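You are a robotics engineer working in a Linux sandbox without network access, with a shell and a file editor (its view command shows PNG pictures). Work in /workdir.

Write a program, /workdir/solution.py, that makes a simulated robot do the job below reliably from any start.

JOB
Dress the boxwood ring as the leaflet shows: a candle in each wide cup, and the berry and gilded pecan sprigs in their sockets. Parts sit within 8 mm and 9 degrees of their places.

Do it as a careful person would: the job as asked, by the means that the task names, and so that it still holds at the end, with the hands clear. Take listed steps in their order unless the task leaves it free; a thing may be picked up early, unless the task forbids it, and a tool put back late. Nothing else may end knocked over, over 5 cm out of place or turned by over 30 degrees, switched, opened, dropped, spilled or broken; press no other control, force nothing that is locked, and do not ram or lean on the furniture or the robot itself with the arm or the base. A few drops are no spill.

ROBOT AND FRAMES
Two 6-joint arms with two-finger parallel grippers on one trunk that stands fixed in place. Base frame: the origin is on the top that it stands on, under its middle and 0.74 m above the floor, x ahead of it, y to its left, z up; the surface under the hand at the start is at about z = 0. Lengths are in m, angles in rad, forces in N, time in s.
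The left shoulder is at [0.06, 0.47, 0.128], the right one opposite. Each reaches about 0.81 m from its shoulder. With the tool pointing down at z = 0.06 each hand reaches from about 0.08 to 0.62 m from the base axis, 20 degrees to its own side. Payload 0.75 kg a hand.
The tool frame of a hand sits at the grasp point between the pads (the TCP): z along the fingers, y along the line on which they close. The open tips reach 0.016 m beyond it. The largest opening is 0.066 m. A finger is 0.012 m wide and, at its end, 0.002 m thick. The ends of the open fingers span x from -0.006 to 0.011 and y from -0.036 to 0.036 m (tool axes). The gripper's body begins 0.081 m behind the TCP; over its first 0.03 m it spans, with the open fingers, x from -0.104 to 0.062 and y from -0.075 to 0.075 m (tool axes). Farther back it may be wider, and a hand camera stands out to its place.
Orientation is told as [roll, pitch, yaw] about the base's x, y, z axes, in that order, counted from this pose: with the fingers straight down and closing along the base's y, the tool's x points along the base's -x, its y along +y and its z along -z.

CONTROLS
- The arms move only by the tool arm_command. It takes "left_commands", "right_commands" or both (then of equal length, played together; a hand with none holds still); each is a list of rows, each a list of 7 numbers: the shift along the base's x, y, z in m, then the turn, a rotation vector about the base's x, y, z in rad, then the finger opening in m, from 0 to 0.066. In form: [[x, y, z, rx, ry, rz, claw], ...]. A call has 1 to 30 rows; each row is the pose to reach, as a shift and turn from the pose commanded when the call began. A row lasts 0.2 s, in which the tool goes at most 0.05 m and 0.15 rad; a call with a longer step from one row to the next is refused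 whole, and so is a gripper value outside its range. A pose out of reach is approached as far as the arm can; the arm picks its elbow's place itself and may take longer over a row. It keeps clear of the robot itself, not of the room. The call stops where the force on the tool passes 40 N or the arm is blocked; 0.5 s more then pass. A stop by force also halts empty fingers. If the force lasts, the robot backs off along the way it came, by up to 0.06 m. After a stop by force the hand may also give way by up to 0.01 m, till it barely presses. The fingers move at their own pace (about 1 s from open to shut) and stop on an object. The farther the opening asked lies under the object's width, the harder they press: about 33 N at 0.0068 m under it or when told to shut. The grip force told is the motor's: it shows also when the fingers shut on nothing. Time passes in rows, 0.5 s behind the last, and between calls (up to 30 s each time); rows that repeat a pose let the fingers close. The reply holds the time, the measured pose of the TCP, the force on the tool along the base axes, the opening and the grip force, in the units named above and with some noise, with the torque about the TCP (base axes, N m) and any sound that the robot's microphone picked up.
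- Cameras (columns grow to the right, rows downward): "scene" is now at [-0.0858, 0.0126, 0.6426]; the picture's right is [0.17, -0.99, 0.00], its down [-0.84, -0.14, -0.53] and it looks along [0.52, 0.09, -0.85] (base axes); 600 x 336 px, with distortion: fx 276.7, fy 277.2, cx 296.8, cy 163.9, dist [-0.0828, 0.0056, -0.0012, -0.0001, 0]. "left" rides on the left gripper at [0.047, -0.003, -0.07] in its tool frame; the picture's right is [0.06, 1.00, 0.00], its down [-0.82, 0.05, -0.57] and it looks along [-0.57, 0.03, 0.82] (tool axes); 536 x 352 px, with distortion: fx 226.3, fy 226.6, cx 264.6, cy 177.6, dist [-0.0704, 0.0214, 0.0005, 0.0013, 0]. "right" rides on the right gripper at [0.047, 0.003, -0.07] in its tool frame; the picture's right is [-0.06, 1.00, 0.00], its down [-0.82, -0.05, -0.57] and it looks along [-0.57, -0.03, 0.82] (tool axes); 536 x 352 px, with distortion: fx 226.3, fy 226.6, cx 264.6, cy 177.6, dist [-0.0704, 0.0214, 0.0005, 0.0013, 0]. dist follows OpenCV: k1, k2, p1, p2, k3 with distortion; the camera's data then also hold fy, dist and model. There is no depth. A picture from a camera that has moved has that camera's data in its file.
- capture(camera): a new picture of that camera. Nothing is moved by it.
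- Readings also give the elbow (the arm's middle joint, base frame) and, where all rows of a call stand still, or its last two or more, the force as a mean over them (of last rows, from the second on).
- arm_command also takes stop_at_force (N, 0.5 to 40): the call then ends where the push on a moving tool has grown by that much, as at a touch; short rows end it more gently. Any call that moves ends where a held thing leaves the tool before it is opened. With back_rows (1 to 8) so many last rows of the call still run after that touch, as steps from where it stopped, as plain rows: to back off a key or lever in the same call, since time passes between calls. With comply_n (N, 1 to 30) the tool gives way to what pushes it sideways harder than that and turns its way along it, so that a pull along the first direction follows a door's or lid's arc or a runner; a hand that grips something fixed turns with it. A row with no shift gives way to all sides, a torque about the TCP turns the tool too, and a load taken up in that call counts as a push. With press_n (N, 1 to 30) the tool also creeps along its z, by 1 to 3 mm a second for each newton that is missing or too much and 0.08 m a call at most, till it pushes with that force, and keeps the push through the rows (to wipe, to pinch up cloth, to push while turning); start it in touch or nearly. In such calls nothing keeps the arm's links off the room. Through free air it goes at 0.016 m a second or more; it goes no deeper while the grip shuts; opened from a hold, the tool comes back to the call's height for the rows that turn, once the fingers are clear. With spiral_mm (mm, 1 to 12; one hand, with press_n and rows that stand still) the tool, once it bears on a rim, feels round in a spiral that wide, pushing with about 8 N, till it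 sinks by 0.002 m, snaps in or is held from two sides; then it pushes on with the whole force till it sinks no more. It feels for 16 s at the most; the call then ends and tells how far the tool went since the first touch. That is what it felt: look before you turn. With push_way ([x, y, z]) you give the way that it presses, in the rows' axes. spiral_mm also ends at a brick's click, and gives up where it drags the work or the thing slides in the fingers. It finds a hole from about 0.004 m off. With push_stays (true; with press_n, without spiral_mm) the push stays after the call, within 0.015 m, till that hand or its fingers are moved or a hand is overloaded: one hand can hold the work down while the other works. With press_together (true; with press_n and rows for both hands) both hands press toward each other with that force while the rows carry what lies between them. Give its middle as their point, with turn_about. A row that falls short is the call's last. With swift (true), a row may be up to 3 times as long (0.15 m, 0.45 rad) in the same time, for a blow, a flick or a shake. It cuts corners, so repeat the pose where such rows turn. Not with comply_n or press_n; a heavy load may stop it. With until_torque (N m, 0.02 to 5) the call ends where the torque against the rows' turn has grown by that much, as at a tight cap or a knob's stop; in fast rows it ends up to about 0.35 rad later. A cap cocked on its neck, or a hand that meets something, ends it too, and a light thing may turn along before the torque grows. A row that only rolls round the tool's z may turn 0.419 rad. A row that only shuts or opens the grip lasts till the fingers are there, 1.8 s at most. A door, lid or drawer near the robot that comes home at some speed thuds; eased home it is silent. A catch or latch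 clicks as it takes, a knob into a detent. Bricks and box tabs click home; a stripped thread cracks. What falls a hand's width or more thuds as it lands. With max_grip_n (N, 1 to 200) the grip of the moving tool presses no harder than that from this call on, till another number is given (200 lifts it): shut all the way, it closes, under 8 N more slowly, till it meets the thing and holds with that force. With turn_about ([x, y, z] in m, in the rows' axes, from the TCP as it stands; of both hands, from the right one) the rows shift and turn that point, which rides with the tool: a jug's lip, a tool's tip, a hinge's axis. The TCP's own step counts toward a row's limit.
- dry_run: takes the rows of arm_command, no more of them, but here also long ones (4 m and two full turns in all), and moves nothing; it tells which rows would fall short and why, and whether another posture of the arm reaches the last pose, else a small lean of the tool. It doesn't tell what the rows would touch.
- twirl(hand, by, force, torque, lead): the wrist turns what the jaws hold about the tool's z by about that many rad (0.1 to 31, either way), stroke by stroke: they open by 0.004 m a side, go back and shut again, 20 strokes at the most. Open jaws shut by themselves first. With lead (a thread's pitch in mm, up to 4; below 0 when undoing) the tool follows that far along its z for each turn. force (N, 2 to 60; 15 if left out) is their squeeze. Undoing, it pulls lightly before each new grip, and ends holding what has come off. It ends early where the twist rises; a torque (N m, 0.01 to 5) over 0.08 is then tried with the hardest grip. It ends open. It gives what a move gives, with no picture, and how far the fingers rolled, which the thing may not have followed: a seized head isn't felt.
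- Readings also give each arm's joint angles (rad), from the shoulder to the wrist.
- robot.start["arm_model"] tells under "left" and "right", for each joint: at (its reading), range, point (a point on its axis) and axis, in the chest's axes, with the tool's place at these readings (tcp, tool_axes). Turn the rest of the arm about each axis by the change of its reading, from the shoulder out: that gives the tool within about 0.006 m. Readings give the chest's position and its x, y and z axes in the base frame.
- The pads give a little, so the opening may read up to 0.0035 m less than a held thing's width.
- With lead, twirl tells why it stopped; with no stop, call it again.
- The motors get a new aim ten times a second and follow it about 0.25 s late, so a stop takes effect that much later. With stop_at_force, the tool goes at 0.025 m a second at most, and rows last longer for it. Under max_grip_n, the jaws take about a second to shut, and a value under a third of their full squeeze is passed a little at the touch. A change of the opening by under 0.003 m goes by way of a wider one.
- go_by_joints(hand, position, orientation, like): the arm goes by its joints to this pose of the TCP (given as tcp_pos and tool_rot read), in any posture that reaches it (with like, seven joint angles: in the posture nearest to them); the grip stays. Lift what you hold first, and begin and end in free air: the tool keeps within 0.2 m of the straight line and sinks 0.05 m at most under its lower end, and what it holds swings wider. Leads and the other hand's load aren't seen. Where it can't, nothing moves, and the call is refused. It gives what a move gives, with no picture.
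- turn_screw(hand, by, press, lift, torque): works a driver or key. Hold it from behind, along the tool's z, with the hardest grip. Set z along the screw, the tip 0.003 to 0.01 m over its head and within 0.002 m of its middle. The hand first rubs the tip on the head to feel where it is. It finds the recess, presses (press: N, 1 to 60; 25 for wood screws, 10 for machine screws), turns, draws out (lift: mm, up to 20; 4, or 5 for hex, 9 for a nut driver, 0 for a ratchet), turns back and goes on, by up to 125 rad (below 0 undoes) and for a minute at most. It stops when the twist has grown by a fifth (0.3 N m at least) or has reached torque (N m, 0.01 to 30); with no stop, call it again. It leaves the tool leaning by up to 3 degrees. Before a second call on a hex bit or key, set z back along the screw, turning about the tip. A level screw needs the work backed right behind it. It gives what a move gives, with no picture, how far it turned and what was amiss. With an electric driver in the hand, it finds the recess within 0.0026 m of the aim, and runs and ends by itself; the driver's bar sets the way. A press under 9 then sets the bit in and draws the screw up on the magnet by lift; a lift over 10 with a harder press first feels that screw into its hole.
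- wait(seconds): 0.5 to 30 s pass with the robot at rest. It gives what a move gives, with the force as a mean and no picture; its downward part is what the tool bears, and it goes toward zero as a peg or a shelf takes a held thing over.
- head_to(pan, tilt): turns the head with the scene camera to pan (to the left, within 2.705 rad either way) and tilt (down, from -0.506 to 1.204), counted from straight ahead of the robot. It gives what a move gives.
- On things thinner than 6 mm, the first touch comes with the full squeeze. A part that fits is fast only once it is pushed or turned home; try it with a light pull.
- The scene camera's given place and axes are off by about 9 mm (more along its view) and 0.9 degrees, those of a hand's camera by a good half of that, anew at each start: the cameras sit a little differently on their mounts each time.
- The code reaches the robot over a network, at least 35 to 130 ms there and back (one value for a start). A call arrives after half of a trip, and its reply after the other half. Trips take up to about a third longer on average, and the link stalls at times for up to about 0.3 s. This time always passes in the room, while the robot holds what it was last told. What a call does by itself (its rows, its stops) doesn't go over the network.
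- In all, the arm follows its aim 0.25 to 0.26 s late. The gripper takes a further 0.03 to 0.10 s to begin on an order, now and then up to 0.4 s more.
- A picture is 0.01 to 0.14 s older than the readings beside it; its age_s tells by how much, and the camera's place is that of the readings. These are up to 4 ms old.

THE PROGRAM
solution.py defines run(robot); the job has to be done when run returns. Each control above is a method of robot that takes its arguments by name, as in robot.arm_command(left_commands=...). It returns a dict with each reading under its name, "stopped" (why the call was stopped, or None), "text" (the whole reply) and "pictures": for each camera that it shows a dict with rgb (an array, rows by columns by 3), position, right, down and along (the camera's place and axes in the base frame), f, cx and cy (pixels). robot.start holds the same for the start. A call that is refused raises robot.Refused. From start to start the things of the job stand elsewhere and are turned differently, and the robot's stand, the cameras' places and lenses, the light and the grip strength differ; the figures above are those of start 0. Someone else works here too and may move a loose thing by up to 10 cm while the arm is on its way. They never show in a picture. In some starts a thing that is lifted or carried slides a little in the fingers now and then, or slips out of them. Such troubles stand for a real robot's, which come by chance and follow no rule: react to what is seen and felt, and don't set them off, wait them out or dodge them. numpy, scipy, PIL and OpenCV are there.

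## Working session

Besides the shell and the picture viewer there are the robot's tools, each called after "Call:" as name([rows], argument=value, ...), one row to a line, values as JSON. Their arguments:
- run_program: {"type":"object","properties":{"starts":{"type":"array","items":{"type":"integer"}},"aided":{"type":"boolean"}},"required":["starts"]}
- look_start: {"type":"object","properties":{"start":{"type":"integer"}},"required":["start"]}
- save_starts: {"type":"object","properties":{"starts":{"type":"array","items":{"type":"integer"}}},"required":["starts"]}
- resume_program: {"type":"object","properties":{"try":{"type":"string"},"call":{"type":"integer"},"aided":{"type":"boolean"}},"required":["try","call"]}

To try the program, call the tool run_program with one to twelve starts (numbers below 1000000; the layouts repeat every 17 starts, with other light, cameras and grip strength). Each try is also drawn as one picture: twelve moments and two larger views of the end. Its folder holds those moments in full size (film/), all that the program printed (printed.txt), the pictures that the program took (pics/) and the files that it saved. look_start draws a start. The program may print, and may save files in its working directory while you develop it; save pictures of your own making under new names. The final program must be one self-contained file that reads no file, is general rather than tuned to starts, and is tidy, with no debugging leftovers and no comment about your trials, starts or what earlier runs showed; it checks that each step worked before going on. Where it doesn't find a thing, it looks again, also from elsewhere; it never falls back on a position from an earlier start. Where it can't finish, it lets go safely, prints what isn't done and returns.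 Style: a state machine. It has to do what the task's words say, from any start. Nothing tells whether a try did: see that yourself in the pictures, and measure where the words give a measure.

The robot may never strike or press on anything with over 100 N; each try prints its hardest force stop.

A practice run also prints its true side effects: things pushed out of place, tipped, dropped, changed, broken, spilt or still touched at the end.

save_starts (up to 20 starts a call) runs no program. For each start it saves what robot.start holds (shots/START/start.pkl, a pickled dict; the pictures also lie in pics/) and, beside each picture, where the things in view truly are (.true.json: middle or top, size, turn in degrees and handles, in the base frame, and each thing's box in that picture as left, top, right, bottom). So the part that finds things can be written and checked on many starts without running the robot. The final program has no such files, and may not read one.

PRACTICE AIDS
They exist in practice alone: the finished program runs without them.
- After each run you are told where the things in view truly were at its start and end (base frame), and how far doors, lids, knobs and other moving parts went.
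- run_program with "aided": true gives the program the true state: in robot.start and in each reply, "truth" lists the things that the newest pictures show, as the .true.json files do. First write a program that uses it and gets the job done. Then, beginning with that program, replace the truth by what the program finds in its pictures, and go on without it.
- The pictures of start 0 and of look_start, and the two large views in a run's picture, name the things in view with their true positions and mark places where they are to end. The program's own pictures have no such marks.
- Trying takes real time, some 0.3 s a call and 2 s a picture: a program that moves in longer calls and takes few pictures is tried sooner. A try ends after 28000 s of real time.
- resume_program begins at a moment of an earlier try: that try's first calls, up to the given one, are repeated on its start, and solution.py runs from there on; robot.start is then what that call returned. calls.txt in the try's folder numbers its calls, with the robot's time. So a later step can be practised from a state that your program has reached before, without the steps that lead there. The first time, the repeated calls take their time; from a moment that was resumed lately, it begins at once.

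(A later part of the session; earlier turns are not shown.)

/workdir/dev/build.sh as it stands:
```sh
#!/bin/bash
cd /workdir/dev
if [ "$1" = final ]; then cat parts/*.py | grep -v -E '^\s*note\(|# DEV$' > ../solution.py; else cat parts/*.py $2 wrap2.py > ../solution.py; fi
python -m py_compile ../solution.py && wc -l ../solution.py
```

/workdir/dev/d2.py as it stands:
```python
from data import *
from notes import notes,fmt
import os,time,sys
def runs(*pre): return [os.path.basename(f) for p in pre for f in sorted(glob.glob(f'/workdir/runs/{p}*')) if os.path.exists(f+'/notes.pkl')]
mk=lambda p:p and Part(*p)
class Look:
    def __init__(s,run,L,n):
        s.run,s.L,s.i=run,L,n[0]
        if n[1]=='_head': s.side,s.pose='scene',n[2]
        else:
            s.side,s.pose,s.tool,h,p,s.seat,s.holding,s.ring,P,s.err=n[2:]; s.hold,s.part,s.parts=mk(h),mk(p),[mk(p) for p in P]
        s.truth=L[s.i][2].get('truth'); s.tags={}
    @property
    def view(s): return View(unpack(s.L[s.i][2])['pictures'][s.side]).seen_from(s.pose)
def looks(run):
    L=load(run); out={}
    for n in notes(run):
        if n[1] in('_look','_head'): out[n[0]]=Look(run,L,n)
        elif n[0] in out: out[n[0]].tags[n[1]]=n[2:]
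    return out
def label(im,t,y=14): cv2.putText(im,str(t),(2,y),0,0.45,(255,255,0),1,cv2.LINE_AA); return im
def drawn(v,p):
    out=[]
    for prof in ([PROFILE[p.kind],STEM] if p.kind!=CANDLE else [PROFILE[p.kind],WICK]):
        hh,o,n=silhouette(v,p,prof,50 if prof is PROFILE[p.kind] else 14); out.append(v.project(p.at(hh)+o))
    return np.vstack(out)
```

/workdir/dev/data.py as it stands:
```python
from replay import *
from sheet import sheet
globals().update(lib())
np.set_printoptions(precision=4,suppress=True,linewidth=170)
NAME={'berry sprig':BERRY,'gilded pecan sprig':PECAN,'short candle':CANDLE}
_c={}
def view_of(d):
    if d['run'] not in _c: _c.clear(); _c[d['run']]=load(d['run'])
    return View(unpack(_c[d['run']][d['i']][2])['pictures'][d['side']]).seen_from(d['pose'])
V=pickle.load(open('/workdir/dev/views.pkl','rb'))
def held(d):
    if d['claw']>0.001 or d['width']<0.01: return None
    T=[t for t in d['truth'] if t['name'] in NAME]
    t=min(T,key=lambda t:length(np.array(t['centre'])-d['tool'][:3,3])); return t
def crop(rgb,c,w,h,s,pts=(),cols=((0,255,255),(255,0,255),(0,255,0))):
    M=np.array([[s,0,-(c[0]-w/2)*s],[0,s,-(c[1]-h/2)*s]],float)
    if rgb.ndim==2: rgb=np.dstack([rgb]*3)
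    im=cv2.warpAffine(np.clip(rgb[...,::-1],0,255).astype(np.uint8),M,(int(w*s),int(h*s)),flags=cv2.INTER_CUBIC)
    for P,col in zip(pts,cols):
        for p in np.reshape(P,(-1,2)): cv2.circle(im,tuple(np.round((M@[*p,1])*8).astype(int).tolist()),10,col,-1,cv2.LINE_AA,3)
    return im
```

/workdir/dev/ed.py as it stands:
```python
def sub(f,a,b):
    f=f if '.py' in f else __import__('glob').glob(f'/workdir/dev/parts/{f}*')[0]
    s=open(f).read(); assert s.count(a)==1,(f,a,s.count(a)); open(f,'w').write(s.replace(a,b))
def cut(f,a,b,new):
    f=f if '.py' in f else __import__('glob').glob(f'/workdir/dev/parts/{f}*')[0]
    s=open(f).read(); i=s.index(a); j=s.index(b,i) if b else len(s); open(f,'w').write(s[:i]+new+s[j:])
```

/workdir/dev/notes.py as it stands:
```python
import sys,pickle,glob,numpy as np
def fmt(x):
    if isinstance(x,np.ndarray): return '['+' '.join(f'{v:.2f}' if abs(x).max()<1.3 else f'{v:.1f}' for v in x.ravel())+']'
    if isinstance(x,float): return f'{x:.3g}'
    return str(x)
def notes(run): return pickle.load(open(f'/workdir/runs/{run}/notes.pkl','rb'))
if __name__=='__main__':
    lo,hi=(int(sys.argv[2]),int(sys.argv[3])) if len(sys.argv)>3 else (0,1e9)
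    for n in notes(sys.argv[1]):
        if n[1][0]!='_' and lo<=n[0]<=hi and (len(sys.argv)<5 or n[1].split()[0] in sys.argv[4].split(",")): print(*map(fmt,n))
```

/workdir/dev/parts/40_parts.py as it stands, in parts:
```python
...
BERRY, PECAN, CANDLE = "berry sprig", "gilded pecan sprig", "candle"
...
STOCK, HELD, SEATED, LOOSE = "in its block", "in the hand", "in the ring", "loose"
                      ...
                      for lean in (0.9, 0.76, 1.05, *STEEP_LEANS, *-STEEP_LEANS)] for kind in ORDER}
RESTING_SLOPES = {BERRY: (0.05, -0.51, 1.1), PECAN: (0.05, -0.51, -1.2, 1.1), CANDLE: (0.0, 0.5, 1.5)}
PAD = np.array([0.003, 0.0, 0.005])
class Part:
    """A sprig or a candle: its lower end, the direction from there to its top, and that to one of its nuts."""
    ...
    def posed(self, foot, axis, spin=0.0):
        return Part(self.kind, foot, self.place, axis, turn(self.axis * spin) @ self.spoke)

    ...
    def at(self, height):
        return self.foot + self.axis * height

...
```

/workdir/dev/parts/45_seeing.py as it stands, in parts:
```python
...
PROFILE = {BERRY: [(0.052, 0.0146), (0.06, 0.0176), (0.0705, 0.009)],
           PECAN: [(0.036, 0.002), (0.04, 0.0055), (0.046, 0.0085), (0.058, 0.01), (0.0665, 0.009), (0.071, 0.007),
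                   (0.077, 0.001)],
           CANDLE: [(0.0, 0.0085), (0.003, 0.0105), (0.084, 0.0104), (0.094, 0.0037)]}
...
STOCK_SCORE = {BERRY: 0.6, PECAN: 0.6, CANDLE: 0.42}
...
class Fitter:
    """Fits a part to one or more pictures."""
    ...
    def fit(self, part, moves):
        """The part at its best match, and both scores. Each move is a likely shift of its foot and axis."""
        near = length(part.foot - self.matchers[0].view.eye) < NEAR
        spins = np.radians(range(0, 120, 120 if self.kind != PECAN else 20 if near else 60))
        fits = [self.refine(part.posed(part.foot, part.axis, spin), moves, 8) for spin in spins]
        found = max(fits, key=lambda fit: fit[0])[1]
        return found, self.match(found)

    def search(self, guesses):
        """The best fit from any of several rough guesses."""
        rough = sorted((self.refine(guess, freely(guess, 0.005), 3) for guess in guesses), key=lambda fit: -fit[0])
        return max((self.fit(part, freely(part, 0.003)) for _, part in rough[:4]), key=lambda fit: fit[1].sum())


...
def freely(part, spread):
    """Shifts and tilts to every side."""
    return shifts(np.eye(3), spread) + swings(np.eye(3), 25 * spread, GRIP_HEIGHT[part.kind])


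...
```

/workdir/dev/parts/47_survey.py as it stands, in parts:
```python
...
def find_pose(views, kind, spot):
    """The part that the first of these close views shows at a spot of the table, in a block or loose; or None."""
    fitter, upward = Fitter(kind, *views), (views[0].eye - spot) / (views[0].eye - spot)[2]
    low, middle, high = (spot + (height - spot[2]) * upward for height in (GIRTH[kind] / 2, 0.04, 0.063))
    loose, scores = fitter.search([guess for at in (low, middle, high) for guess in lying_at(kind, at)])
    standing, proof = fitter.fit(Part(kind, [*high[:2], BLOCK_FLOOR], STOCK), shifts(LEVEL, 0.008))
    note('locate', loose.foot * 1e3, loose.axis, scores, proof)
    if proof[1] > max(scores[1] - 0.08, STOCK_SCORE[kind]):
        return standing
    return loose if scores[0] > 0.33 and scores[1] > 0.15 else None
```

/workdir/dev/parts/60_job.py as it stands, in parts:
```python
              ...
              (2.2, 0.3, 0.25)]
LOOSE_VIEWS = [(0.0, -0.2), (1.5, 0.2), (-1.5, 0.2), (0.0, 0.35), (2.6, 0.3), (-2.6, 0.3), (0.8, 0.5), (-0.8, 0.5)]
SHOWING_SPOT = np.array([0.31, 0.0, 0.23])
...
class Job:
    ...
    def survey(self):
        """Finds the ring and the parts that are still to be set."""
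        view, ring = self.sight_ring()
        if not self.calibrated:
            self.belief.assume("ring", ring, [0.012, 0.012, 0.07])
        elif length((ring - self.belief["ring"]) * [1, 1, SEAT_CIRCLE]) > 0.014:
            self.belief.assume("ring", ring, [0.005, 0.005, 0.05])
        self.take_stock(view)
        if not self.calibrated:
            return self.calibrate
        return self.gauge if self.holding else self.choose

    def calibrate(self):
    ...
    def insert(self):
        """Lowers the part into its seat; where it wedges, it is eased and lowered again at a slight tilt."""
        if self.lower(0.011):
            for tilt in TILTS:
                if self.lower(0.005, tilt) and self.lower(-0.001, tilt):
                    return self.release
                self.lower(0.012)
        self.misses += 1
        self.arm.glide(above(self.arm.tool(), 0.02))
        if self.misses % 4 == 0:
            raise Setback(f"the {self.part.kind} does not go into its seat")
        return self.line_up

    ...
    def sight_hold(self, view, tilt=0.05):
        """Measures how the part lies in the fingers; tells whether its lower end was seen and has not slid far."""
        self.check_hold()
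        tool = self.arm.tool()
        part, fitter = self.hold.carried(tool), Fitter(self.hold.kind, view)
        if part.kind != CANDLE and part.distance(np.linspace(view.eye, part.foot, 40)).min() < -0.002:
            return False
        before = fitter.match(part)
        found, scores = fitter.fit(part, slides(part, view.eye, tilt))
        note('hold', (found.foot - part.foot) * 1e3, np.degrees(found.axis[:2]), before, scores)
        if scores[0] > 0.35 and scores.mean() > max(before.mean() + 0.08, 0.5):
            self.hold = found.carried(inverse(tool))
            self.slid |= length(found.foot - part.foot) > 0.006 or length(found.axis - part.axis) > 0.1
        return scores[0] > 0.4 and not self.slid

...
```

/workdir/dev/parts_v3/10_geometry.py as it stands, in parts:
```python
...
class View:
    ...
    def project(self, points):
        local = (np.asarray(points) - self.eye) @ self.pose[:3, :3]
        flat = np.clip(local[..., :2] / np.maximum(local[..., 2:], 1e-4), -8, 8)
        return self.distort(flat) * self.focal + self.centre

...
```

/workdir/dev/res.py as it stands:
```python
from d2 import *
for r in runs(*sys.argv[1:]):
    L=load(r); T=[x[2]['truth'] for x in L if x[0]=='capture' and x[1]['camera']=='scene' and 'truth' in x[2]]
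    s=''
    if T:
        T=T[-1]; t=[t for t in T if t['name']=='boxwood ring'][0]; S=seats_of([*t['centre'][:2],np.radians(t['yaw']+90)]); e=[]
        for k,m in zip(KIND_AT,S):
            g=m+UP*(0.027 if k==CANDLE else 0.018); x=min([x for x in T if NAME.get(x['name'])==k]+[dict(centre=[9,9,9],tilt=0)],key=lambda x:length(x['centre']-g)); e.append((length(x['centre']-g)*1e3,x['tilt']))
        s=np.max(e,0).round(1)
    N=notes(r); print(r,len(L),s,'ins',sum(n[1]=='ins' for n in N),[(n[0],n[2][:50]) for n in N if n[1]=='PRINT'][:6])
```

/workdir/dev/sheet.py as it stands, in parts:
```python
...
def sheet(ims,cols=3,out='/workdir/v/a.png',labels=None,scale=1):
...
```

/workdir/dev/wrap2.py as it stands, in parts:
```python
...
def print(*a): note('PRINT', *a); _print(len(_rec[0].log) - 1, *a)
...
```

```bash
cd /workdir/dev; cat t13.py | head -40; python notes.py 026_start16 822 905 FAULT,gauge,plan,hold,mouth,ins,ver,PRINT | cut -c1-130 | head -40; python t13.py "[('026_start16',474,502)]"
```

```text
from d2 import *
ims=[]
for r,lo,hi in eval(sys.argv[1]):
    K=looks(r)
    for i in [i for i in K if lo<=i<=hi]:
        l=K[i]; v=l.view
        if l.side=='scene': ims.append(label(crop(v.rgb,(300,190),180,260,1.4),i)); continue
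        p=l.hold.carried(l.tool) if l.holding else l.part
        m=seats_of(l.ring)[l.seat]+heading(np.linspace(0,6.28,16))*RIM_OUTER[l.seat]
        ims.append(label(crop(v.rgb,(265,130),180,260,1.4,[drawn(v,p)[::2],v.project(m)]),f'{r[9:]} {i}'))
sheet(ims,6)
831 hold [-0.32 0.35 -0.45] [0.33 -1.16] [0.54 0.60] [0.63 0.73]
833 hold [-0.17 0.33 0.11] [-0.28 -0.41] [0.62 0.74] [0.66 0.76]
833 mouth [-2.6 1.6 0.0] 0.7888227
836 hold [0.19 -0.08 -0.76] [-0.52 0.55] [0.57 0.69] [0.67 0.75]
836 mouth [-2.9 2.0 0.0] 0.38169363
838 hold [0.05 0.10 -0.79] [-0.35 0.03] [0.58 0.71] [0.73 0.81]
839 ins 0.011 [-0.49 0.28 -0.44] [-0.6 1.1 1.5] (0, 0)
840 ins 0.005 [-0.93 -1.12 0.38] [0.0 0.3 2.1] (0, 0)
841 ins -0.001 [-0.07 -1.07 0.19] [-0.5 -0.3 3.0] (0, 0)
844 ver 0 [2.6 -2.5 -3.7] [0.67 0.70]
855 PRINT locate: there is no free way to take a candle
868 plan left 3 40.4 0.9 72.6 [-93.8]
880 hold [0.7 2.5 0.4] [-0.59 0.01] [0.21 0.23] [0.39 0.50]
890 gauge [64.1 4.2 44.2] [-0.78 -0.04 -0.62] 0.898 [0.35 0.35]
891 gauge [60.7 2.6 38.5]
893 hold [-1.7 1.3 2.2] [5.8 -5.4] [0.41 0.42] [0.56 0.56]
893 mouth [0.2 -2.6 0.0] 0.53334624
896 hold [-0.21 -0.02 0.78] [0.57 0.57] [0.44 0.44] [0.52 0.51]
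896 mouth [11.8 -7.8 0.0] 0.0034587148
903 hold [0.02 -0.16 0.52] [-0.25 0.93] [0.46 0.46] [0.50 0.50]
```

View /workdir/v/a.png

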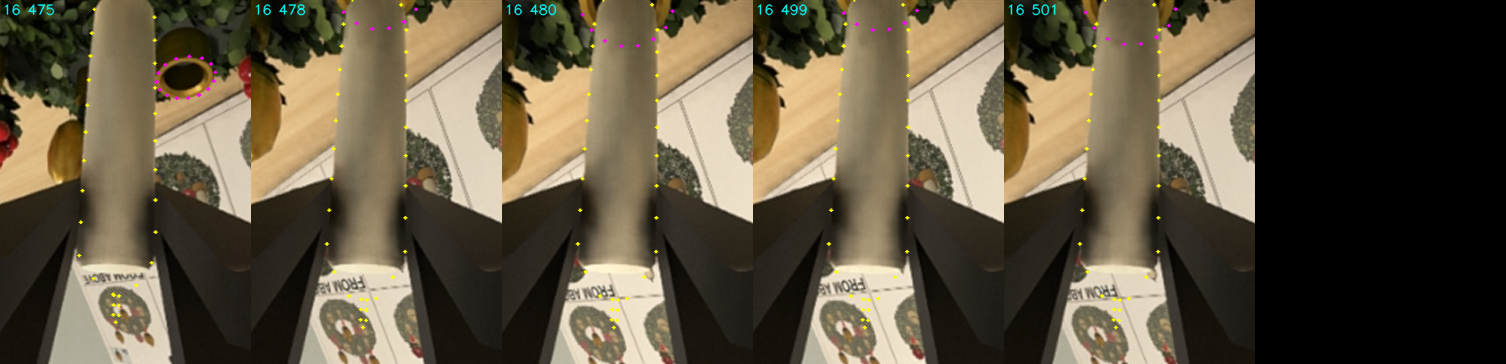

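```bash
cd /workdir/dev; cat t30.py; sed -n 1,60p d2.py
```

```text
from d2 import *
for r in runs(*sys.argv[1:]):
    K=looks(r); last=None
    for i,l in K.items():
        if 'locate' in l.tags and l.truth:
            f,a,s=l.tags['locate'][:3]; c=f/1e3+a*(0.047 if l.part.kind==CANDLE else 0.038)
            T=[t for t in l.truth if NAME.get(t['name'])==l.part.kind]
            if not T: print(r,i,'none',s); continue
            t=min(T,key=lambda t:length(t['centre']-c))
            key=tuple(np.round(t['centre'],2))
            if key==last: continue
            last=key
            print(r,i,l.part.kind[0],fmt(np.array(t['centre'])*1e3),t['tilt'],t['yaw'],t.get('size'),'fit',fmt(c*1e3),round(np.degrees(np.arccos(a[2]))),fmt(s))
from data import *
from notes import notes,fmt
import os,time,sys
def runs(*pre): return [os.path.basename(f) for p in pre for f in sorted(glob.glob(f'/workdir/runs/{p}*')) if os.path.exists(f+'/notes.pkl')]
mk=lambda p:p and Part(*p)
class Look:
    def __init__(s,run,L,n):
        s.run,s.L,s.i=run,L,n[0]
        if n[1]=='_head': s.side,s.pose='scene',n[2]
        else:
            s.side,s.pose,s.tool,h,p,s.seat,s.holding,s.ring,P,s.err=n[2:]; s.hold,s.part,s.parts=mk(h),mk(p),[mk(p) for p in P]
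        s.truth=L[s.i][2].get('truth'); s.tags={}
    @property
    def view(s): return View(unpack(s.L[s.i][2])['pictures'][s.side]).seen_from(s.pose)
def looks(run):
    L=load(run); out={}
    for n in notes(run):
        if n[1] in('_look','_head'): out[n[0]]=Look(run,L,n)
        elif n[0] in out: out[n[0]].tags[n[1]]=n[2:]
    return out
def label(im,t,y=14): cv2.putText(im,str(t),(2,y),0,0.45,(255,255,0),1,cv2.LINE_AA); return im
def drawn(v,p):
    out=[]
    for prof in ([PROFILE[p.kind],STEM] if p.kind!=CANDLE else [PROFILE[p.kind],WICK]):
        hh,o,n=silhouette(v,p,prof,50 if prof is PROFILE[p.kind] else 14); out.append(v.project(p.at(hh)+o))
    return np.vstack(out)
```

```bash
cd /workdir/dev; cat > t38.py <<'E'
from d2 import *
ims=[]
for r in runs('020','021','022','023','024','025','026'):
    try: K=looks(r)
    except Exception as e: continue
    last=None
    for i,l in K.items():
        if 'locate' in l.tags and l.side!='scene' and l.part.kind==CANDLE:
            f,a,s=l.tags['locate'][:3]
            key=tuple(np.round(f/15))
            if key==last or s[0]<0.4 or a[2]>0.95: continue
            last=key
            ks=[k for k in K if i-9<=k<=i and K[k].side==l.side][-3:]
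            F=Fitter(CANDLE,*[K[k].view for k in ks])
            p=Part(CANDLE,f/1e3,LOOSE,a)
            p1,s1=F.fit(p,freely(p,0.003))
            q=p1.posed(p1.at(0.092),-p1.axis); q1,s2=F.fit(q,freely(q,0.003))
            print(r,i,len(ks),fmt(s1),fmt(s2))
            for x in (p1,q1):
                v=K[ks[0]].view; c=v.project(x.at(0.05)); ims.append(label(crop(v.rgb,tuple(c.astype(int)),120,120,1.6,[drawn(v,x)[::3]]),f'{r[:3]}_{r[9:]} {i}'))
sheet(ims,8)
E
python t38.py
```

```text
025_start7 593 3 [0.78 0.74] [0.74 0.72]
025_start8 495 3 [0.84 0.83] [0.62 0.62]
026_start14 495 3 [0.82 0.78] [0.61 0.59]
026_start14 545 3 [0.89 0.85] [0.67 0.66]
026_start16 431 3 [0.68 0.68] [0.77 0.75]
026_start16 808 3 [0.59 0.57] [0.53 0.52]
026_start16 854 3 [0.57 0.58] [0.53 0.53]
026_start16 1060 3 [0.43 0.47] [0.62 0.60]
026_start16 1173 3 [0.60 0.58] [0.58 0.58]
026_start16 1197 3 [0.44 0.48] [0.64 0.64]
026_start7 434 3 [0.83 0.82] [0.72 0.70]
026_start7 479 3 [0.87 0.86] [0.68 0.68]
```

View /workdir/v/a.png

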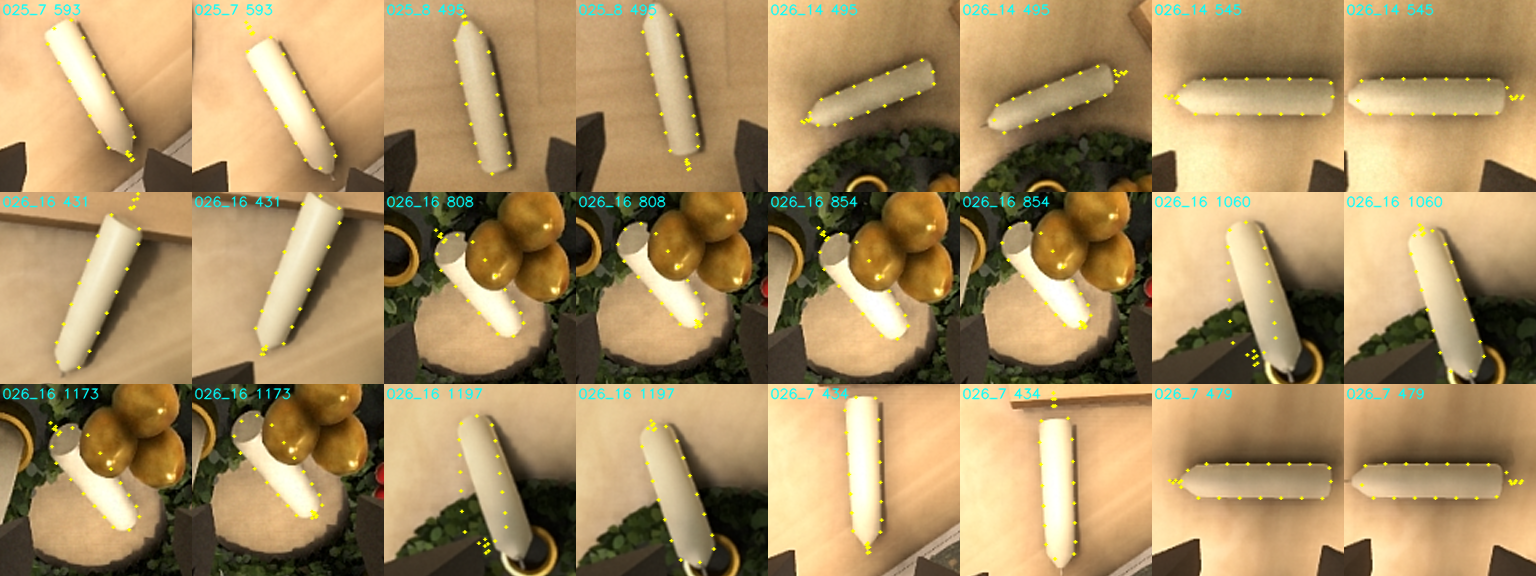

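```bash
cd /workdir/dev; rm -rf parts_v4; cp -r parts parts_v4; python - <<'E'
from ed import *
sub('47',"""    standing, proof = fitter.fit(""","""    if kind == CANDLE:
        loose, scores = fitter.search([loose, loose.posed(loose.at(PROFILE[CANDLE][-1][0]), -loose.axis)])
    standing, proof = fitter.fit(""")
sub('47',"""    if proof[1] > max(scores[1] - 0.08, STOCK_SCORE[kind]):""","""    if proof[1] > STOCK_SCORE[kind] and (proof[1] > scores[1] - 0.08 or loose.axis[2] > 0.99):""")
sub('40',"CANDLE: (0.0, 0.5, 1.5)}","CANDLE: (0.0, 0.5, -0.5, 1.5)}")
sub('60',"""LOOSE_VIEWS = [(0.0, -0.2), (1.5, 0.2), (-1.5, 0.2), (0.0, 0.35), (2.6, 0.3), (-2.6, 0.3), (0.8, 0.5), (-0.8, 0.5)]""",
"""LOOSE_VIEWS = [(0.0, -0.2), (1.5, 0.2), (-1.5, 0.2), (0.0, 0.35), (2.6, 0.3), (-2.6, 0.3), (0.8, 0.5), (-0.8, 0.5),
               (1.5, 0.6), (-1.5, 0.6)]""")
sub('60',"40)).min() < -0.002:","40)).min() < 0.001:")
E
python notes.py 026_start10 300 372 gauge,lay,plan,hold,mouth,lookouts,PRINT | cut -c1-130
```

```text
301 PRINT lay_down: the gilded pecan sprig had to be laid down
316 plan right 5 42.6 1.05 57 [-34.4]
335 hold [-0.25 -1.03 0.49] [47.3 -32.2] [0.15 0.87] [0.69 0.94]
345 gauge [51.7 -1.8 34.3] [-0.89 0.07 -0.45] 1.1 [0.45 0.56]
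346 gauge [51.0 -0.6 33.5]
346 lookouts 9
348 hold [-0.4 -2.3 2.1] [4.9 17.1] [0.41 0.82] [0.49 0.92]
348 mouth [-1.9 -4.7 0.0] 0.6375686
348 PRINT carry_over: a pose is beyond the right arm's reach
365 gauge [51.8 -1.3 34.5] [-0.89 0.07 -0.45] 1.1 [0.44 0.55]
366 gauge [51.1 -0.7 33.2]
366 lookouts 9
368 hold [-0.4 -1.9 1.7] [5.0 15.6] [0.40 0.80] [0.47 0.94]
368 mouth [-0.5 -2.6 0.0] 0.61761266
368 PRINT carry_over: a pose is beyond the right arm's reach
```

```bash
cd /workdir/dev; python - <<'E'
from ed import *
sub('60',"""        return self.gauge if self.holding else self.choose
""","""        if self.holding:
            return self.carry_over if self.gauged else self.gauge
        return self.choose
""")
sub('60',"""        if self.misses % 4 == 0:
""","""        if self.misses % 4 == 0:
            self.gauged = False
""")
E
./build.sh dev; python -c "
for s in range(3000,3040): print(s,s%17,end='; ')"
```

```text
1671 ../solution.py
3000 8; 3001 9; 3002 10; 3003 11; 3004 12; 3005 13; 3006 14; 3007 15; 3008 16; 3009 0; 3010 1; 3011 2; 3012 3; 3013 4; 3014 5; 3015 6; 3016 7; 3017 8; 3018 9; 3019 10; 3020 11; 3021 12; 3022 13; 3023 14; 3024 15; 3025 16; 3026 0; 3027 1; 3028 2; 3029 3; 3030 4; 3031 5; 3032 6; 3033 7; 3034 8; 3035 9; 3036 10; 3037 11; 3038 12; 3039 13; 
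```

```bash
cd /workdir/dev; grep -c "FAULT" ../solution.py; grep -n "self.carry_over if self.gauged\|self.gauged = False\|min() < 0.001\|loose.axis\[2\] > 0.99" ../solution.py; ls /workdir/runs | tail -3; cat wrap2.py
```

```text
0
960:    if proof[1] > STOCK_SCORE[kind] and (proof[1] > scores[1] - 0.08 or loose.axis[2] > 0.99):
1212:            return self.carry_over if self.gauged else self.gauge
1388:            self.gauged = False
1496:        if part.kind != CANDLE and part.distance(np.linspace(view.eye, part.foot, 40)).min() < 0.001:
026_start6
026_start7
026_start9


# ---- development recorder
import pickle as _pk
_inner_run = run
class _Rec:
    def __init__(s, robot):
        s._r = robot; s.Refused = robot.Refused
        s.start = {k: v for k, v in robot.start.items() if k != 'truth' or KEEP_TRUTH}
        s.log = [('start', {}, s._pack(robot.start))]
    def _pack(s, r):
        r = dict(r)
        if r.get('pictures'):
            r['pictures'] = {c: dict(p, rgb=cv2.imencode('.png', p['rgb'], [16, 1])[1]) for c, p in r['pictures'].items()}
        return r
    def __getattr__(s, name):
        def call(**kw):
            try: r = getattr(s._r, name)(**kw)
            except s.Refused as e:
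                s.log.append((name, kw, str(e))); raise
            s.log.append((name, kw, s._pack(r)))
            return {k: v for k, v in r.items() if k != 'truth' or KEEP_TRUTH}
        return call
KEEP_TRUTH = globals().get('KEEP_TRUTH', False)
_notes = []; _rec = [None]; _print = print
def note(*a): _notes.append((len(_rec[0].log) - 1,) + a)
def print(*a): note('PRINT', *a); _print(len(_rec[0].log) - 1, *a)
_init = Job.__init__
def _keep(s, r): _init(s, r); _rec.append(s)
Job.__init__ = _keep
_look = Arm.look
def _l(s):
    v = _look(s); j = _rec[-1]; d = lambda p: p and (p.kind, p.foot.copy(), p.place, p.axis.copy(), p.spoke.copy())
    note('_look', s.side, v.pose, s.tool(), d(j.hold), d(j.part), j.seat, j.holding, j.belief['ring'] if 'ring' in j.belief.slots else None, [d(p) for p in j.room.parts], s.error()); return v
Arm.look = _l
_hlook = Head.look
def _hl(s):
    v = _hlook(s); note('_head', v.pose); return v
Head.look = _hl
def run(robot):
    rec = _rec[0] = _Rec(robot)
    try: _inner_run(rec)
    finally:
        _pk.dump(rec.log, open('log.pkl', 'wb')); _pk.dump(_notes, open('notes.pkl', 'wb'))
```

Call:
run_program(starts=[3002,3015,3000,3004,3008,3010,3012,3013])

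```text
start 3002: the program ran to its end; ended at 740 s after 622 calls; force stops 0; side effects: none; picture: runs/027_start3002/film.png
truly, at the start (base frame, m): boxwood ring middle [0.195, 0.009, 0.023], turned -91.0 degrees; berry sprig middle [0.112, -0.204, 0.046], turned -87.0 degrees; berry sprig middle [0.116, -0.278, 0.046], turned -87.0 degrees; berry sprig middle [0.12, -0.352, 0.046], turned -87.0 degrees; gilded pecan sprig middle [0.186, -0.2, 0.046], turned -87.0 degrees; gilded pecan sprig middle [0.19, -0.274, 0.046], turned -87.0 degrees; gilded pecan sprig middle [0.194, -0.348, 0.046], turned -87.0 degrees; short candle middle [0.132, 0.365, 0.055], turned -81.0 degrees; short candle middle [0.143, 0.298, 0.055], turned -81.0 degrees; short candle middle [0.154, 0.231, 0.055], turned -81.0 degrees; candle block middle [0.143, 0.298, 0.013], turned -81.0 degrees; sprig block middle [0.153, -0.276, 0.013], turned -87.0 degrees; candle ring leaflet middle [0.461, -0.065, 0.133], turned -84.0 degrees; cracker bridge middle [0.095, -0.74, 0.012], turned -84.0 degrees
truly, at the end (base frame, m): boxwood ring middle [0.195, 0.009, 0.023], turned -91.0 degrees; berry sprig middle [0.26, 0.062, 0.064], turned -95.0 degrees; berry sprig middle [0.115, 0.04, 0.064], turned -6.0 degrees; berry sprig middle [0.209, -0.075, 0.064], turned 77.0 degrees; gilded pecan sprig middle [0.209, 0.094, 0.064], turned -165.0 degrees; gilded pecan sprig middle [0.26, -0.046, 0.064], turned -138.0 degrees; gilded pecan sprig middle [0.115, -0.02, 0.064], turned 15.0 degrees; short candle middle [0.153, 0.083, 0.073], turned 130.0 degrees; short candle middle [0.28, 0.009, 0.073], turned 175.0 degrees; short candle middle [0.152, -0.064, 0.073],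 turned -172.0 degrees; candle block middle [0.143, 0.3, 0.013], turned -81.0 degrees; sprig block middle [0.152, -0.278, 0.013], turned -87.0 degrees; candle ring leaflet middle [0.461, -0.065, 0.133], turned -84.0 degrees

start 3015: the program ran to its end; ended at 492 s after 387 calls; force stops 0; side effects: none; picture: runs/027_start3015/film.png
truly, at the start (base frame, m): boxwood ring middle [0.27, 0.007, 0.023], turned -78.0 degrees; berry sprig middle [0.215, -0.238, 0.046], turned -98.0 degrees; berry sprig middle [0.206, -0.312, 0.046], turned -98.0 degrees; berry sprig middle [0.196, -0.385, 0.046], turned -98.0 degrees; gilded pecan sprig middle [0.289, -0.248, 0.046], turned -98.0 degrees; gilded pecan sprig middle [0.279, -0.322, 0.046], turned -98.0 degrees; gilded pecan sprig middle [0.269, -0.395, 0.046], turned -98.0 degrees; short candle middle [0.122, 0.352, 0.055], turned -61.0 degrees; short candle middle [0.155, 0.293, 0.055], turned -61.0 degrees; short candle middle [0.187, 0.233, 0.055], turned -61.0 degrees; sprig block middle [0.242, -0.317, 0.013], turned -98.0 degrees; candle ring leaflet middle [0.558, -0.046, 0.133], turned -96.0 degrees; candle block middle [0.155, 0.293, 0.013], turned -61.0 degrees
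truly, at the end (base frame, m): boxwood ring middle [0.27, 0.007, 0.023], turned -78.0 degrees; berry sprig middle [0.322, 0.076, 0.064], turned -90.0 degrees; berry sprig middle [0.187, 0.02, 0.064], turned -14.0 degrees; berry sprig middle [0.303, -0.07, 0.064], turned 33.0 degrees; gilded pecan sprig middle [0.199, -0.037, 0.064], turned -69.0 degrees; gilded pecan sprig middle [0.343, -0.032, 0.064], turned -91.0 degrees; gilded pecan sprig middle [0.267, 0.092, 0.064], turned -111.0 degrees; short candle middle [0.213, 0.07, 0.073], turned 50.0 degrees; short candle middle [0.354, 0.026, 0.073], turned -144.0 degrees; short candle middle [0.245, -0.074, 0.073], turned -136.0 degrees; sprig block middle [0.242, -0.317, 0.013], turned -98.0 degrees; candle block middle [0.154, 0.294, 0.013], turned -61.0 degrees

start 3000: the program ran to its end; ended at 452 s after 341 calls; force stops 0; side effects: none; picture: runs/027_start3000/film.png
truly, at the start (base frame, m): boxwood ring middle [0.244, -0.03, 0.023], turned -92.0 degrees; berry sprig middle [0.195, -0.223, 0.046], turned -87.0 degrees; berry sprig middle [0.199, -0.297, 0.046], turned -87.0 degrees; berry sprig middle [0.203, -0.371, 0.046], turned -87.0 degrees; gilded pecan sprig middle [0.269, -0.219, 0.046], turned -87.0 degrees; gilded pecan sprig middle [0.273, -0.293, 0.046], turned -87.0 degrees; gilded pecan sprig middle [0.277, -0.367, 0.046], turned -87.0 degrees; short candle middle [0.21, 0.304, 0.055], turned -67.0 degrees; short candle middle [0.236, 0.241, 0.055], turned -67.0 degrees; short candle middle [0.263, 0.179, 0.055], turned -67.0 degrees; sprig block middle [0.236, -0.295, 0.013], turned -87.0 degrees; candle block middle [0.236, 0.241, 0.013], turned -67.0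 degrees; candle ring leaflet middle [0.503, -0.038, 0.133], turned -88.0 degrees
truly, at the end (base frame, m): boxwood ring middle [0.244, -0.03, 0.023], turned -92.0 degrees; berry sprig middle [0.309, 0.022, 0.064], turned -94.0 degrees; berry sprig middle [0.166, 0.001, 0.064], turned -21.0 degrees; berry sprig middle [0.257, -0.113, 0.064], turned 11.0 degrees; gilded pecan sprig middle [0.164, -0.056, 0.064], turned -61.0 degrees; gilded pecan sprig middle [0.31, -0.086, 0.064], turned -98.0 degrees; gilded pecan sprig middle [0.262, 0.054, 0.064], turned -123.0 degrees; short candle middle [0.204, 0.045, 0.073], turned -19.0 degrees; short candle middle [0.329, -0.031, 0.073], turned -126.0 degrees; short candle middle [0.2, -0.102, 0.073], turned -45.0 degrees; sprig block middle [0.235, -0.296, 0.013], turned -87.0 degrees; candle block middle [0.235, 0.244, 0.013], turned -67.0 degrees

start 3004: the program ran to its end; ended at 459 s after 347 calls; force stops 0; side effects: none; picture: runs/027_start3004/film.png
truly, at the start (base frame, m): boxwood ring middle [0.209, -0.008, 0.023], turned -77.0 degrees; berry sprig middle [0.323, -0.21, 0.046], turned -92.0 degrees; berry sprig middle [0.32, -0.283, 0.046], turned -92.0 degrees; berry sprig middle [0.318, -0.357, 0.046], turned -92.0 degrees; gilded pecan sprig middle [0.396, -0.212, 0.046], turned -92.0 degrees; gilded pecan sprig middle [0.394, -0.286, 0.046], turned -92.0 degrees; gilded pecan sprig middle [0.392, -0.36, 0.046], turned -92.0 degrees; short candle middle [0.236, 0.349, 0.055], turned -66.0 degrees; short candle middle [0.264, 0.287, 0.055], turned -66.0 degrees; short candle middle [0.292, 0.225, 0.055], turned -66.0 degrees; sprig block middle [0.357, -0.285, 0.013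], turned -92.0 degrees; candle ring leaflet middle [0.559, 0.105, 0.133], turned -87.0 degrees; candle block middle [0.264, 0.287, 0.013], turned -66.0 degrees
truly, at the end (base frame, m): boxwood ring middle [0.209, -0.008, 0.023], turned -77.0 degrees; berry sprig middle [0.242, -0.087, 0.064], turned -71.0 degrees; berry sprig middle [0.125, 0.003, 0.064], turned -45.0 degrees; berry sprig middle [0.259, 0.057, 0.064], turned -46.0 degrees; gilded pecan sprig middle [0.138, -0.052, 0.064], turned -53.0 degrees; gilded pecan sprig middle [0.285, -0.047, 0.064], turned -86.0 degrees; gilded pecan sprig middle [0.206, 0.078, 0.064], turned -106.0 degrees; short candle middle [0.292, 0.01, 0.073], turned -75.0 degrees; short candle middle [0.152, 0.054, 0.073], turned -38.0 degrees; short candle middle [0.184, -0.089, 0.073], turned -41.0 degrees; sprig block middle [0.356, -0.285, 0.013], turned -92.0 degrees; candle block middle [0.263, 0.287, 0.013], turned -66.0 degrees; candle ring leaflet middle [0.559, 0.105, 0.133], turned -87.0 degrees

start 3008: the program ran to its end; ended at 472 s after 357 calls; force stops 0; side effects: none; picture: runs/027_start3008/film.png
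truly, at the start (base frame, m): boxwood ring middle [0.249, 0.01, 0.023], turned -88.0 degrees; berry sprig middle [0.123, -0.17, 0.046], turned -105.0 degrees; berry sprig middle [0.104, -0.242, 0.046], turned -105.0 degrees; berry sprig middle [0.085, -0.313, 0.046], turned -105.0 degrees; gilded pecan sprig middle [0.195, -0.189, 0.046], turned -105.0 degrees; gilded pecan sprig middle [0.175, -0.261, 0.046], turned -105.0 degrees; gilded pecan sprig middle [0.156, -0.332, 0.046], turned -105.0 degrees; short candle middle [0.292, 0.359, 0.055], turned -121.0 degrees; short candle middle [0.257, 0.301, 0.055], turned -121.0 degrees; short candle middle [0.222, 0.243, 0.055], turned -121.0 degrees; candle ring leaflet middle [0.527, -0.068, 0.133], turned -80.0 degrees; sprig block middle [0.14, -0.251, 0.013], turned -105.0 degrees; candle block middle [0.257, 0.301, 0.013], turned -121.0 degrees
truly, at the end (base frame, m): boxwood ring middle [0.249, 0.01, 0.023], turned -88.0 degrees; berry sprig middle [0.168, 0.035, 0.064], turned -81.0 degrees; berry sprig middle [0.313, 0.066, 0.064], turned -103.0 degrees; berry sprig middle [0.268, -0.074, 0.064], turned 159.0 degrees; gilded pecan sprig middle [0.261, 0.096, 0.064], turned -163.0 degrees; gilded pecan sprig middle [0.315, -0.043, 0.064], turned -131.0 degrees; gilded pecan sprig middle [0.169, -0.023, 0.064], turned -157.0 degrees; short candle middle [0.209, -0.065, 0.073], turned -146.0 degrees; short candle middle [0.335, 0.012, 0.073], turned -76.0 degrees; short candle middle [0.205, 0.083, 0.073], turned -64.0 degrees; candle block middle [0.256, 0.301, 0.013], turned -121.0 degrees; sprig block middle [0.139, -0.252, 0.013], turned -105.0 degrees; candle ring leaflet middle [0.527, -0.068,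 0.133], turned -80.0 degrees

start 3010: the program ran to its end; ended at 431 s after 322 calls; force stops 0; side effects: none; picture: runs/027_start3010/film.png
truly, at the start (base frame, m): boxwood ring middle [0.269, 0.028, 0.023], turned -91.0 degrees; berry sprig middle [0.188, -0.189, 0.046], turned -60.0 degrees; berry sprig middle [0.225, -0.254, 0.046], turned -60.0 degrees; berry sprig middle [0.261, -0.318, 0.046], turned -60.0 degrees; gilded pecan sprig middle [0.253, -0.153, 0.046], turned -60.0 degrees; gilded pecan sprig middle [0.289, -0.217, 0.046], turned -60.0 degrees; gilded pecan sprig middle [0.325, -0.281, 0.046], turned -60.0 degrees; short candle middle [0.331, 0.372, 0.055], turned -104.0 degrees; short candle middle [0.315, 0.306, 0.055], turned -104.0 degrees; short candle middle [0.299, 0.239, 0.055], turned -104.0 degrees; sprig block middle [0.257, -0.235, 0.013], turned -60.0 degrees; candle ring leaflet middle [0.549, -0.035, 0.133], turned -89.0 degrees; candle block middle [0.315, 0.306, 0.013], turned -104.0 degrees
truly, at the end (base frame, m): boxwood ring middle [0.269, 0.028, 0.023], turned -91.0 degrees; berry sprig middle [0.282, -0.056, 0.064], turned -64.0 degrees; berry sprig middle [0.189, 0.06, 0.064], turned -36.0 degrees; berry sprig middle [0.335, 0.082, 0.064], turned -34.0 degrees; gilded pecan sprig middle [0.189, 0.002, 0.064], turned -44.0 degrees; gilded pecan sprig middle [0.334, -0.028, 0.064], turned -74.0 degrees; gilded pecan sprig middle [0.285, 0.111, 0.064], turned -83.0 degrees; short candle middle [0.225, -0.045, 0.073], turned -155.0 degrees; short candle middle [0.354, 0.026, 0.073], turned -87.0 degrees; short candle middle [0.228, 0.102, 0.073], turned -68.0 degrees; candle block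 middle [0.314, 0.306, 0.013], turned -104.0 degrees; sprig block middle [0.256, -0.236, 0.013], turned -60.0 degrees

start 3012: the program ran to its end; ended at 1089 s after 773 calls; force stops 0; side effects: none; picture: runs/027_start3012/film.png
truly, at the start (base frame, m): boxwood ring middle [0.268, -0.017, 0.023], turned -81.0 degrees; berry sprig middle [0.115, -0.247, 0.046], turned -60.0 degrees; berry sprig middle [0.153, -0.311, 0.046], turned -60.0 degrees; berry sprig middle [0.19, -0.375, 0.046], turned -60.0 degrees; gilded pecan sprig middle [0.179, -0.21, 0.046], turned -60.0 degrees; gilded pecan sprig middle [0.216, -0.274, 0.046], turned -60.0 degrees; gilded pecan sprig middle [0.254, -0.337, 0.046], turned -60.0 degrees; short candle middle [0.274, 0.349, 0.055], turned -103.0 degrees; short candle middle [0.259, 0.283, 0.055], turned -103.0 degrees; short candle middle [0.243, 0.216, 0.055], turned -103.0 degrees; candle ring leaflet middle [0.536, -0.112, 0.133], turned -85.0 degrees; candle block middle [0.259, 0.283, 0.013], turned -103.0 degrees; sprig block middle [0.185, -0.292, 0.013], turned -60.0 degrees
truly, at the end (base frame, m): boxwood ring middle [0.268, -0.018, 0.023], turned -81.0 degrees; berry sprig middle [0.324, 0.048, 0.064], turned -97.0 degrees; berry sprig middle [0.184, 0.0, 0.064], turned 56.0 degrees; gilded pecan sprig middle [0.179, -0.211, 0.046], turned -60.0 degrees; gilded pecan sprig middle [0.216, -0.275, 0.046], turned -60.0 degrees; gilded pecan sprig middle [0.253, -0.339, 0.046], turned -60.0 degrees; short candle middle [0.275, 0.349, 0.055], turned -102.0 degrees; short candle middle [0.26, 0.283, 0.055], turned -103.0 degrees; short candle middle [0.246, 0.216, 0.055], turned -103.0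 degrees; candle block middle [0.26, 0.283, 0.013], turned -103.0 degrees; sprig block middle [0.184, -0.293, 0.013], turned -60.0 degrees; candle ring leaflet middle [0.536, -0.112, 0.133], turned -85.0 degrees
266 verify: the berry sprig does not stand in its seat
357 verify: the berry sprig does not stand in its seat
421 insert: a pose is beyond the left arm's reach
492 verify: the berry sprig does not stand in its seat
597 lay_down: the berry sprig had to be laid down
653 verify: the berry sprig does not stand in its seat
691 choose: no berry sprig that can be taken is in view
697 choose: no berry sprig that can be taken is in view
703 choose: no berry sprig that can be taken is in view
709 choose: no berry sprig that can be taken is in view
715 choose: no berry sprig that can be taken is in view
721 choose: no berry sprig that can be taken is in view
727 choose: no berry sprig that can be taken is in view
733 choose: no berry sprig that can be taken is in view
739 choose: no berry sprig that can be taken is in view
745 choose: no berry sprig that can be taken is in view
751 choose: no berry sprig that can be taken is in view
757 choose: no berry sprig that can be taken is in view
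763 choose: no berry sprig that can be taken is in view
769 choose: no berry sprig that can be taken is in view
773 Not done: 1 of 3 seats lack their berry sprig.
773 Not done: 3 of 3 seats lack their gilded pecan sprig.
773 Not done: 3 of 3 seats lack their candle.

start 3013: the program ran to its end; ended at 572 s after 416 calls; force stops 0; side effects: none; picture: runs/027_start3013/film.png
truly, at the start (base frame, m): boxwood ring middle [0.241, 0.004, 0.023], turned -102.0 degrees; berry sprig middle [0.236, -0.241, 0.046], turned -86.0 degrees; berry sprig middle [0.241, -0.315, 0.046], turned -86.0 degrees; berry sprig middle [0.246, -0.389, 0.046], turned -86.0 degrees; gilded pecan sprig middle [0.309, -0.236, 0.046], turned -86.0 degrees; gilded pecan sprig middle [0.315, -0.31, 0.046], turned -86.0 degrees; gilded pecan sprig middle [0.32, -0.383, 0.046], turned -86.0 degrees; short candle middle [0.292, 0.337, 0.055], turned -68.0 degrees; short candle middle [0.317, 0.274, 0.055], turned -68.0 degrees; short candle middle [0.342, 0.21, 0.055], turned -68.0 degrees; candle ring leaflet middle [0.542, -0.007, 0.133], turned -87.0 degrees; sprig block middle [0.278, -0.312, 0.013], turned -86.0 degrees; candle block middle [0.317, 0.274, 0.013], turned -68.0 degrees
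truly, at the end (base frame, m): boxwood ring middle [0.241, 0.004, 0.023], turned -102.0 degrees; berry sprig middle [0.318, 0.042, 0.064], turned -91.0 degrees; berry sprig middle [0.169, 0.052, 0.064], turned -73.0 degrees; berry sprig middle [0.237, -0.081, 0.064], turned 12.0 degrees; gilded pecan sprig middle [0.294, -0.063, 0.064], turned -101.0 degrees; gilded pecan sprig middle [0.156, -0.006, 0.064], turned -30.0 degrees; gilded pecan sprig middle [0.271, 0.082, 0.064], turned 134.0 degrees; short candle middle [0.323, -0.014, 0.073], turned -63.0 degrees; short candle middle [0.183, -0.059, 0.073], turned -89.0 degrees; short candle middle [0.215, 0.085, 0.073], turned -69.0 degrees; sprig block middle [0.277, -0.312, 0.013], turned -86.0 degrees; candle block middle [0.316, 0.274, 0.013], turned -69.0 degrees
```

```bash
cd /workdir/dev; python res.py 027 | cut -c1-260; python notes.py 027_start3012 100 270 gauge,lay,locate,plan,part,hold,mouth,ins,ver,PRINT | cut -c1-130 | head -90
```

```text
027_start3000 342  ins 27 []
027_start3002 623  ins 38 [(93, 'retake'), (271, 'retake')]
027_start3004 348  ins 27 []
027_start3008 358  ins 27 []
027_start3010 323  ins 27 []
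027_start3012 774  ins 56 [(140, 'retake'), (208, 'retake'), (266, 'verify: the berry sprig does not stand in its seat'), (357, 'verify: the berry sprig does not stand in its seat'), (421, "insert: a pose is beyond the left arm's reach"), (455, 'retake')]
027_start3013 417  ins 31 [(206, 'retake')]
027_start3015 388  ins 27 []
102 mouth [-2.2 -2.2 0.0] 0.27203658
118 gauge [56.3 -9.5 6.9] [-0.96 0.21 -0.17] 1.4 [0.34 0.32]
120 mouth [-0.50 -1.20 0.00] 0.75663847
123 mouth [-1.5 -0.8 0.0] 0.39882886
126 ins 0.011 [1.9 2.6 5.6] [-2.2 -0.6 7.1] (0, 0)
129 mouth [-1.5 -0.1 0.0] 0.29532704
135 ins 0.011 [-1.3 1.1 -0.7] [0.3 0.5 2.5] (0, 0)
136 ins 0.005 [-1.20 1.01 -0.87] [-1.1 1.0 2.7] (0, 0)
137 ins -0.001 [-1.27 0.69 0.31] [-1.7 1.2 3.7] (0, 0)
140 ver 4 [-0.9 4.9 1.9] [0.92 0.92]
140 PRINT retake
141 plan right 4 31.9 0.52 57 [74.4]
143 part [2.2 6.8 0.2] [0.91 0.91] [193.8 7.2 26.2]
143 plan right 4 34.8 0.52 57 [74.3]
145 part [-1.0 -1.5 0.4] [0.91 0.91] [192.8 5.7 26.6]
147 part [-0.44 -0.98 -0.08] [0.89 0.89] [192.3 4.7 26.5]
149 part [-1.3 -1.1 1.1] [0.87 0.87] [191.0 3.6 27.7]
154 hold [-0.7 -6.0 1.6] [0.5 2.6] [-0.19 0.77] [0.63 0.85]
164 gauge [57.4 -11.6 4.9] [-0.99 0.16 -0.05] 1.52 [0.28 0.37]
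166 hold [0.01 0.11 -0.43] [0.34 0.64] [0.55 0.85] [0.54 0.87]
166 mouth [0.9 -1.9 0.0] 0.78094655
170 hold [0.19 0.21 -0.21] [0.02 0.24] [0.53 0.86] [0.56 0.86]
170 mouth [-1.5 -1.5 0.0] 0.42489952
173 hold [0.19 0.19 -0.29] [0.34 0.51] [0.51 0.86] [0.52 0.87]
174 ins 0.011 [-0.4 2.1 2.5] [0.8 1.7 1.6] (0, 0)
175 ins 0.005 [-0.0 1.9 2.0] [0.3 2.1 3.3] (0, 0)
176 ins -0.001 [-0.7 1.6 4.9] [-1.6 -0.5 6.9] (0, 0)
177 ins 0.012 [-0.1 1.2 1.4] [0.4 1.1 -3.9] (0, 0)
178 ins 0.005 [-0.5 0.6 2.5] [1.4 4.8 -1.1] (-0.08, 0)
179 ins -0.001 [-0.3 1.6 4.2] [-1.8 -2.1 8.2] (-0.08, 0)
180 ins 0.012 [-0.3 2.3 0.2] [-0.9 -4.3 -0.9] (0, 0)
181 ins 0.005 [0.1 2.9 2.9] [-3.0 -6.1 2.8] (0.08, 0)
182 ins -0.001 [0.5 4.2 8.4] [-0.1 -2.1 10.2] (0.08, 0)
183 ins 0.012 [0.5 1.9 2.6] [1.4 8.9 -1.6] (0, 0)
184 ins 0.005 [-2.3 1.8 1.5] [1.5 -0.5 3.5] (0, 0.08)
185 ins -0.001 [-1.6 4.2 6.8] [-3.0 -5.3 11.6] (0, 0.08)
186 ins 0.012 [0.5 2.3 3.4] [-0.5 2.7 -3.0] (0, 0)
187 ins 0.005 [2.4 1.4 2.6] [-1.6 0.0 4.2] (0, -0.08)
188 ins -0.001 [3.1 4.5 7.6] [1.4 -0.8 10.3] (0, -0.08)
189 ins 0.012 [1.0 3.3 2.9] [2.0 3.7 -4.1] (0, 0)
192 hold [-1.6 -6.0 0.7] [1.7 4.2] [-0.11 0.76] [0.51 0.77]
192 mouth [11.8 7.6 0.0] 0.1833326
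199 hold [-0.22 -0.58 -0.15] [0.23 0.99] [0.47 0.77] [0.57 0.77]
200 ins 0.011 [-1.27 0.92 1.10] [1.0 0.7 2.7] (0, 0)
201 ins 0.005 [-1.1 0.7 2.4] [-1.6 -1.3 5.8] (0, 0)
202 ins -0.001 [-0.2 3.2 7.5] [-1.2 -1.1 9.4] (0, 0)
203 ins 0.012 [-0.5 0.4 2.1] [0.7 2.8 -3.7] (0, 0)
204 ins 0.005 [-1.4 -0.1 1.3] [0.0 4.4 -0.7] (-0.08, 0)
205 ins -0.001 [-1.1 0.8 3.7] [-4.3 -4.5 7.9] (-0.08, 0)
208 ver 4 [-1.3 1.3 1.1] [0.91 0.91]
208 PRINT retake
209 plan right 4 31.9 0.52 57 [74.3]
211 part [-1.6 2.9 0.5] [0.91 0.91] [190.5 3.0 26.5]
211 plan right 4 32.5 0.52 57 [74.6]
213 part [0.11 -0.45 1.21] [0.91 0.91] [190.6 2.6 27.7]
215 part [-0.8 -1.4 0.7] [0.90 0.90] [189.8 1.2 28.4]
217 part [-0.2 -1.6 0.0] [0.87 0.87] [189.6 -0.4 28.4]
226 hold [1.8 -2.4 0.8] [-0.9 2.0] [-0.07 0.74] [0.61 0.86]
228 hold [-0.22 -0.34 0.06] [-0.14 0.35] [0.46 0.87] [0.50 0.88]
228 mouth [0.9 -4.0 0.0] 0.78933614
231 hold [-0.16 -0.36 0.00] [0.11 0.48] [0.61 0.87] [0.70 0.87]
231 mouth [-1.5 -1.5 0.0] 0.39725462
238 hold [-0.02 -0.09 0.02] [-0.12 0.44] [0.55 0.86] [0.54 0.87]
239 ins 0.011 [-0.7 2.2 4.8] [-0.6 -0.9 1.6] (0, 0)
242 hold [-0.9 -3.2 0.8] [0.3 3.1] [0.07 0.81] [0.55 0.86]
242 mouth [-1.5 -2.2 0.0] 0.41698462
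246 hold [-0.18 -0.16 -0.15] [0.42 0.55] [0.58 0.86] [0.60 0.87]
247 ins 0.011 [0.2 2.4 5.0] [-1.4 0.7 2.0] (0, 0)
250 hold [-1.6 -4.6 0.1] [1.7 4.5] [0.04 0.81] [0.65 0.85]
250 mouth [11.1 9.0 0.0] 0.14098793
252 hold [-0.15 -0.14 0.27] [0.56 -0.12] [0.68 0.84] [0.69 0.86]
253 ins 0.011 [0.7 3.7 8.1] [0.3 -0.6 9.2] (0, 0)
256 hold [-0.7 -2.2 1.2] [0.6 1.4] [0.40 0.79] [0.56 0.84]
256 mouth [10.4 11.8 0.0] 0.10041887
258 hold [-0.6 -1.5 -0.3] [0.7 1.6] [0.55 0.84] [0.76 0.84]
261 ins 0.011 [1.21 1.17 1.17] [-0.5 1.4 2.9] (0, 0)
262 ins 0.005 [0.7 1.3 -0.2] [1.6 2.5 2.1] (0, 0)
263 ins -0.001 [0.3 2.0 3.7] [-0.5 0.4 5.9] (0, 0)
266 ver 4 [0.00 0.00 0.00] [0.00 0.00]
266 PRINT verify: the berry sprig does not stand in its seat
```

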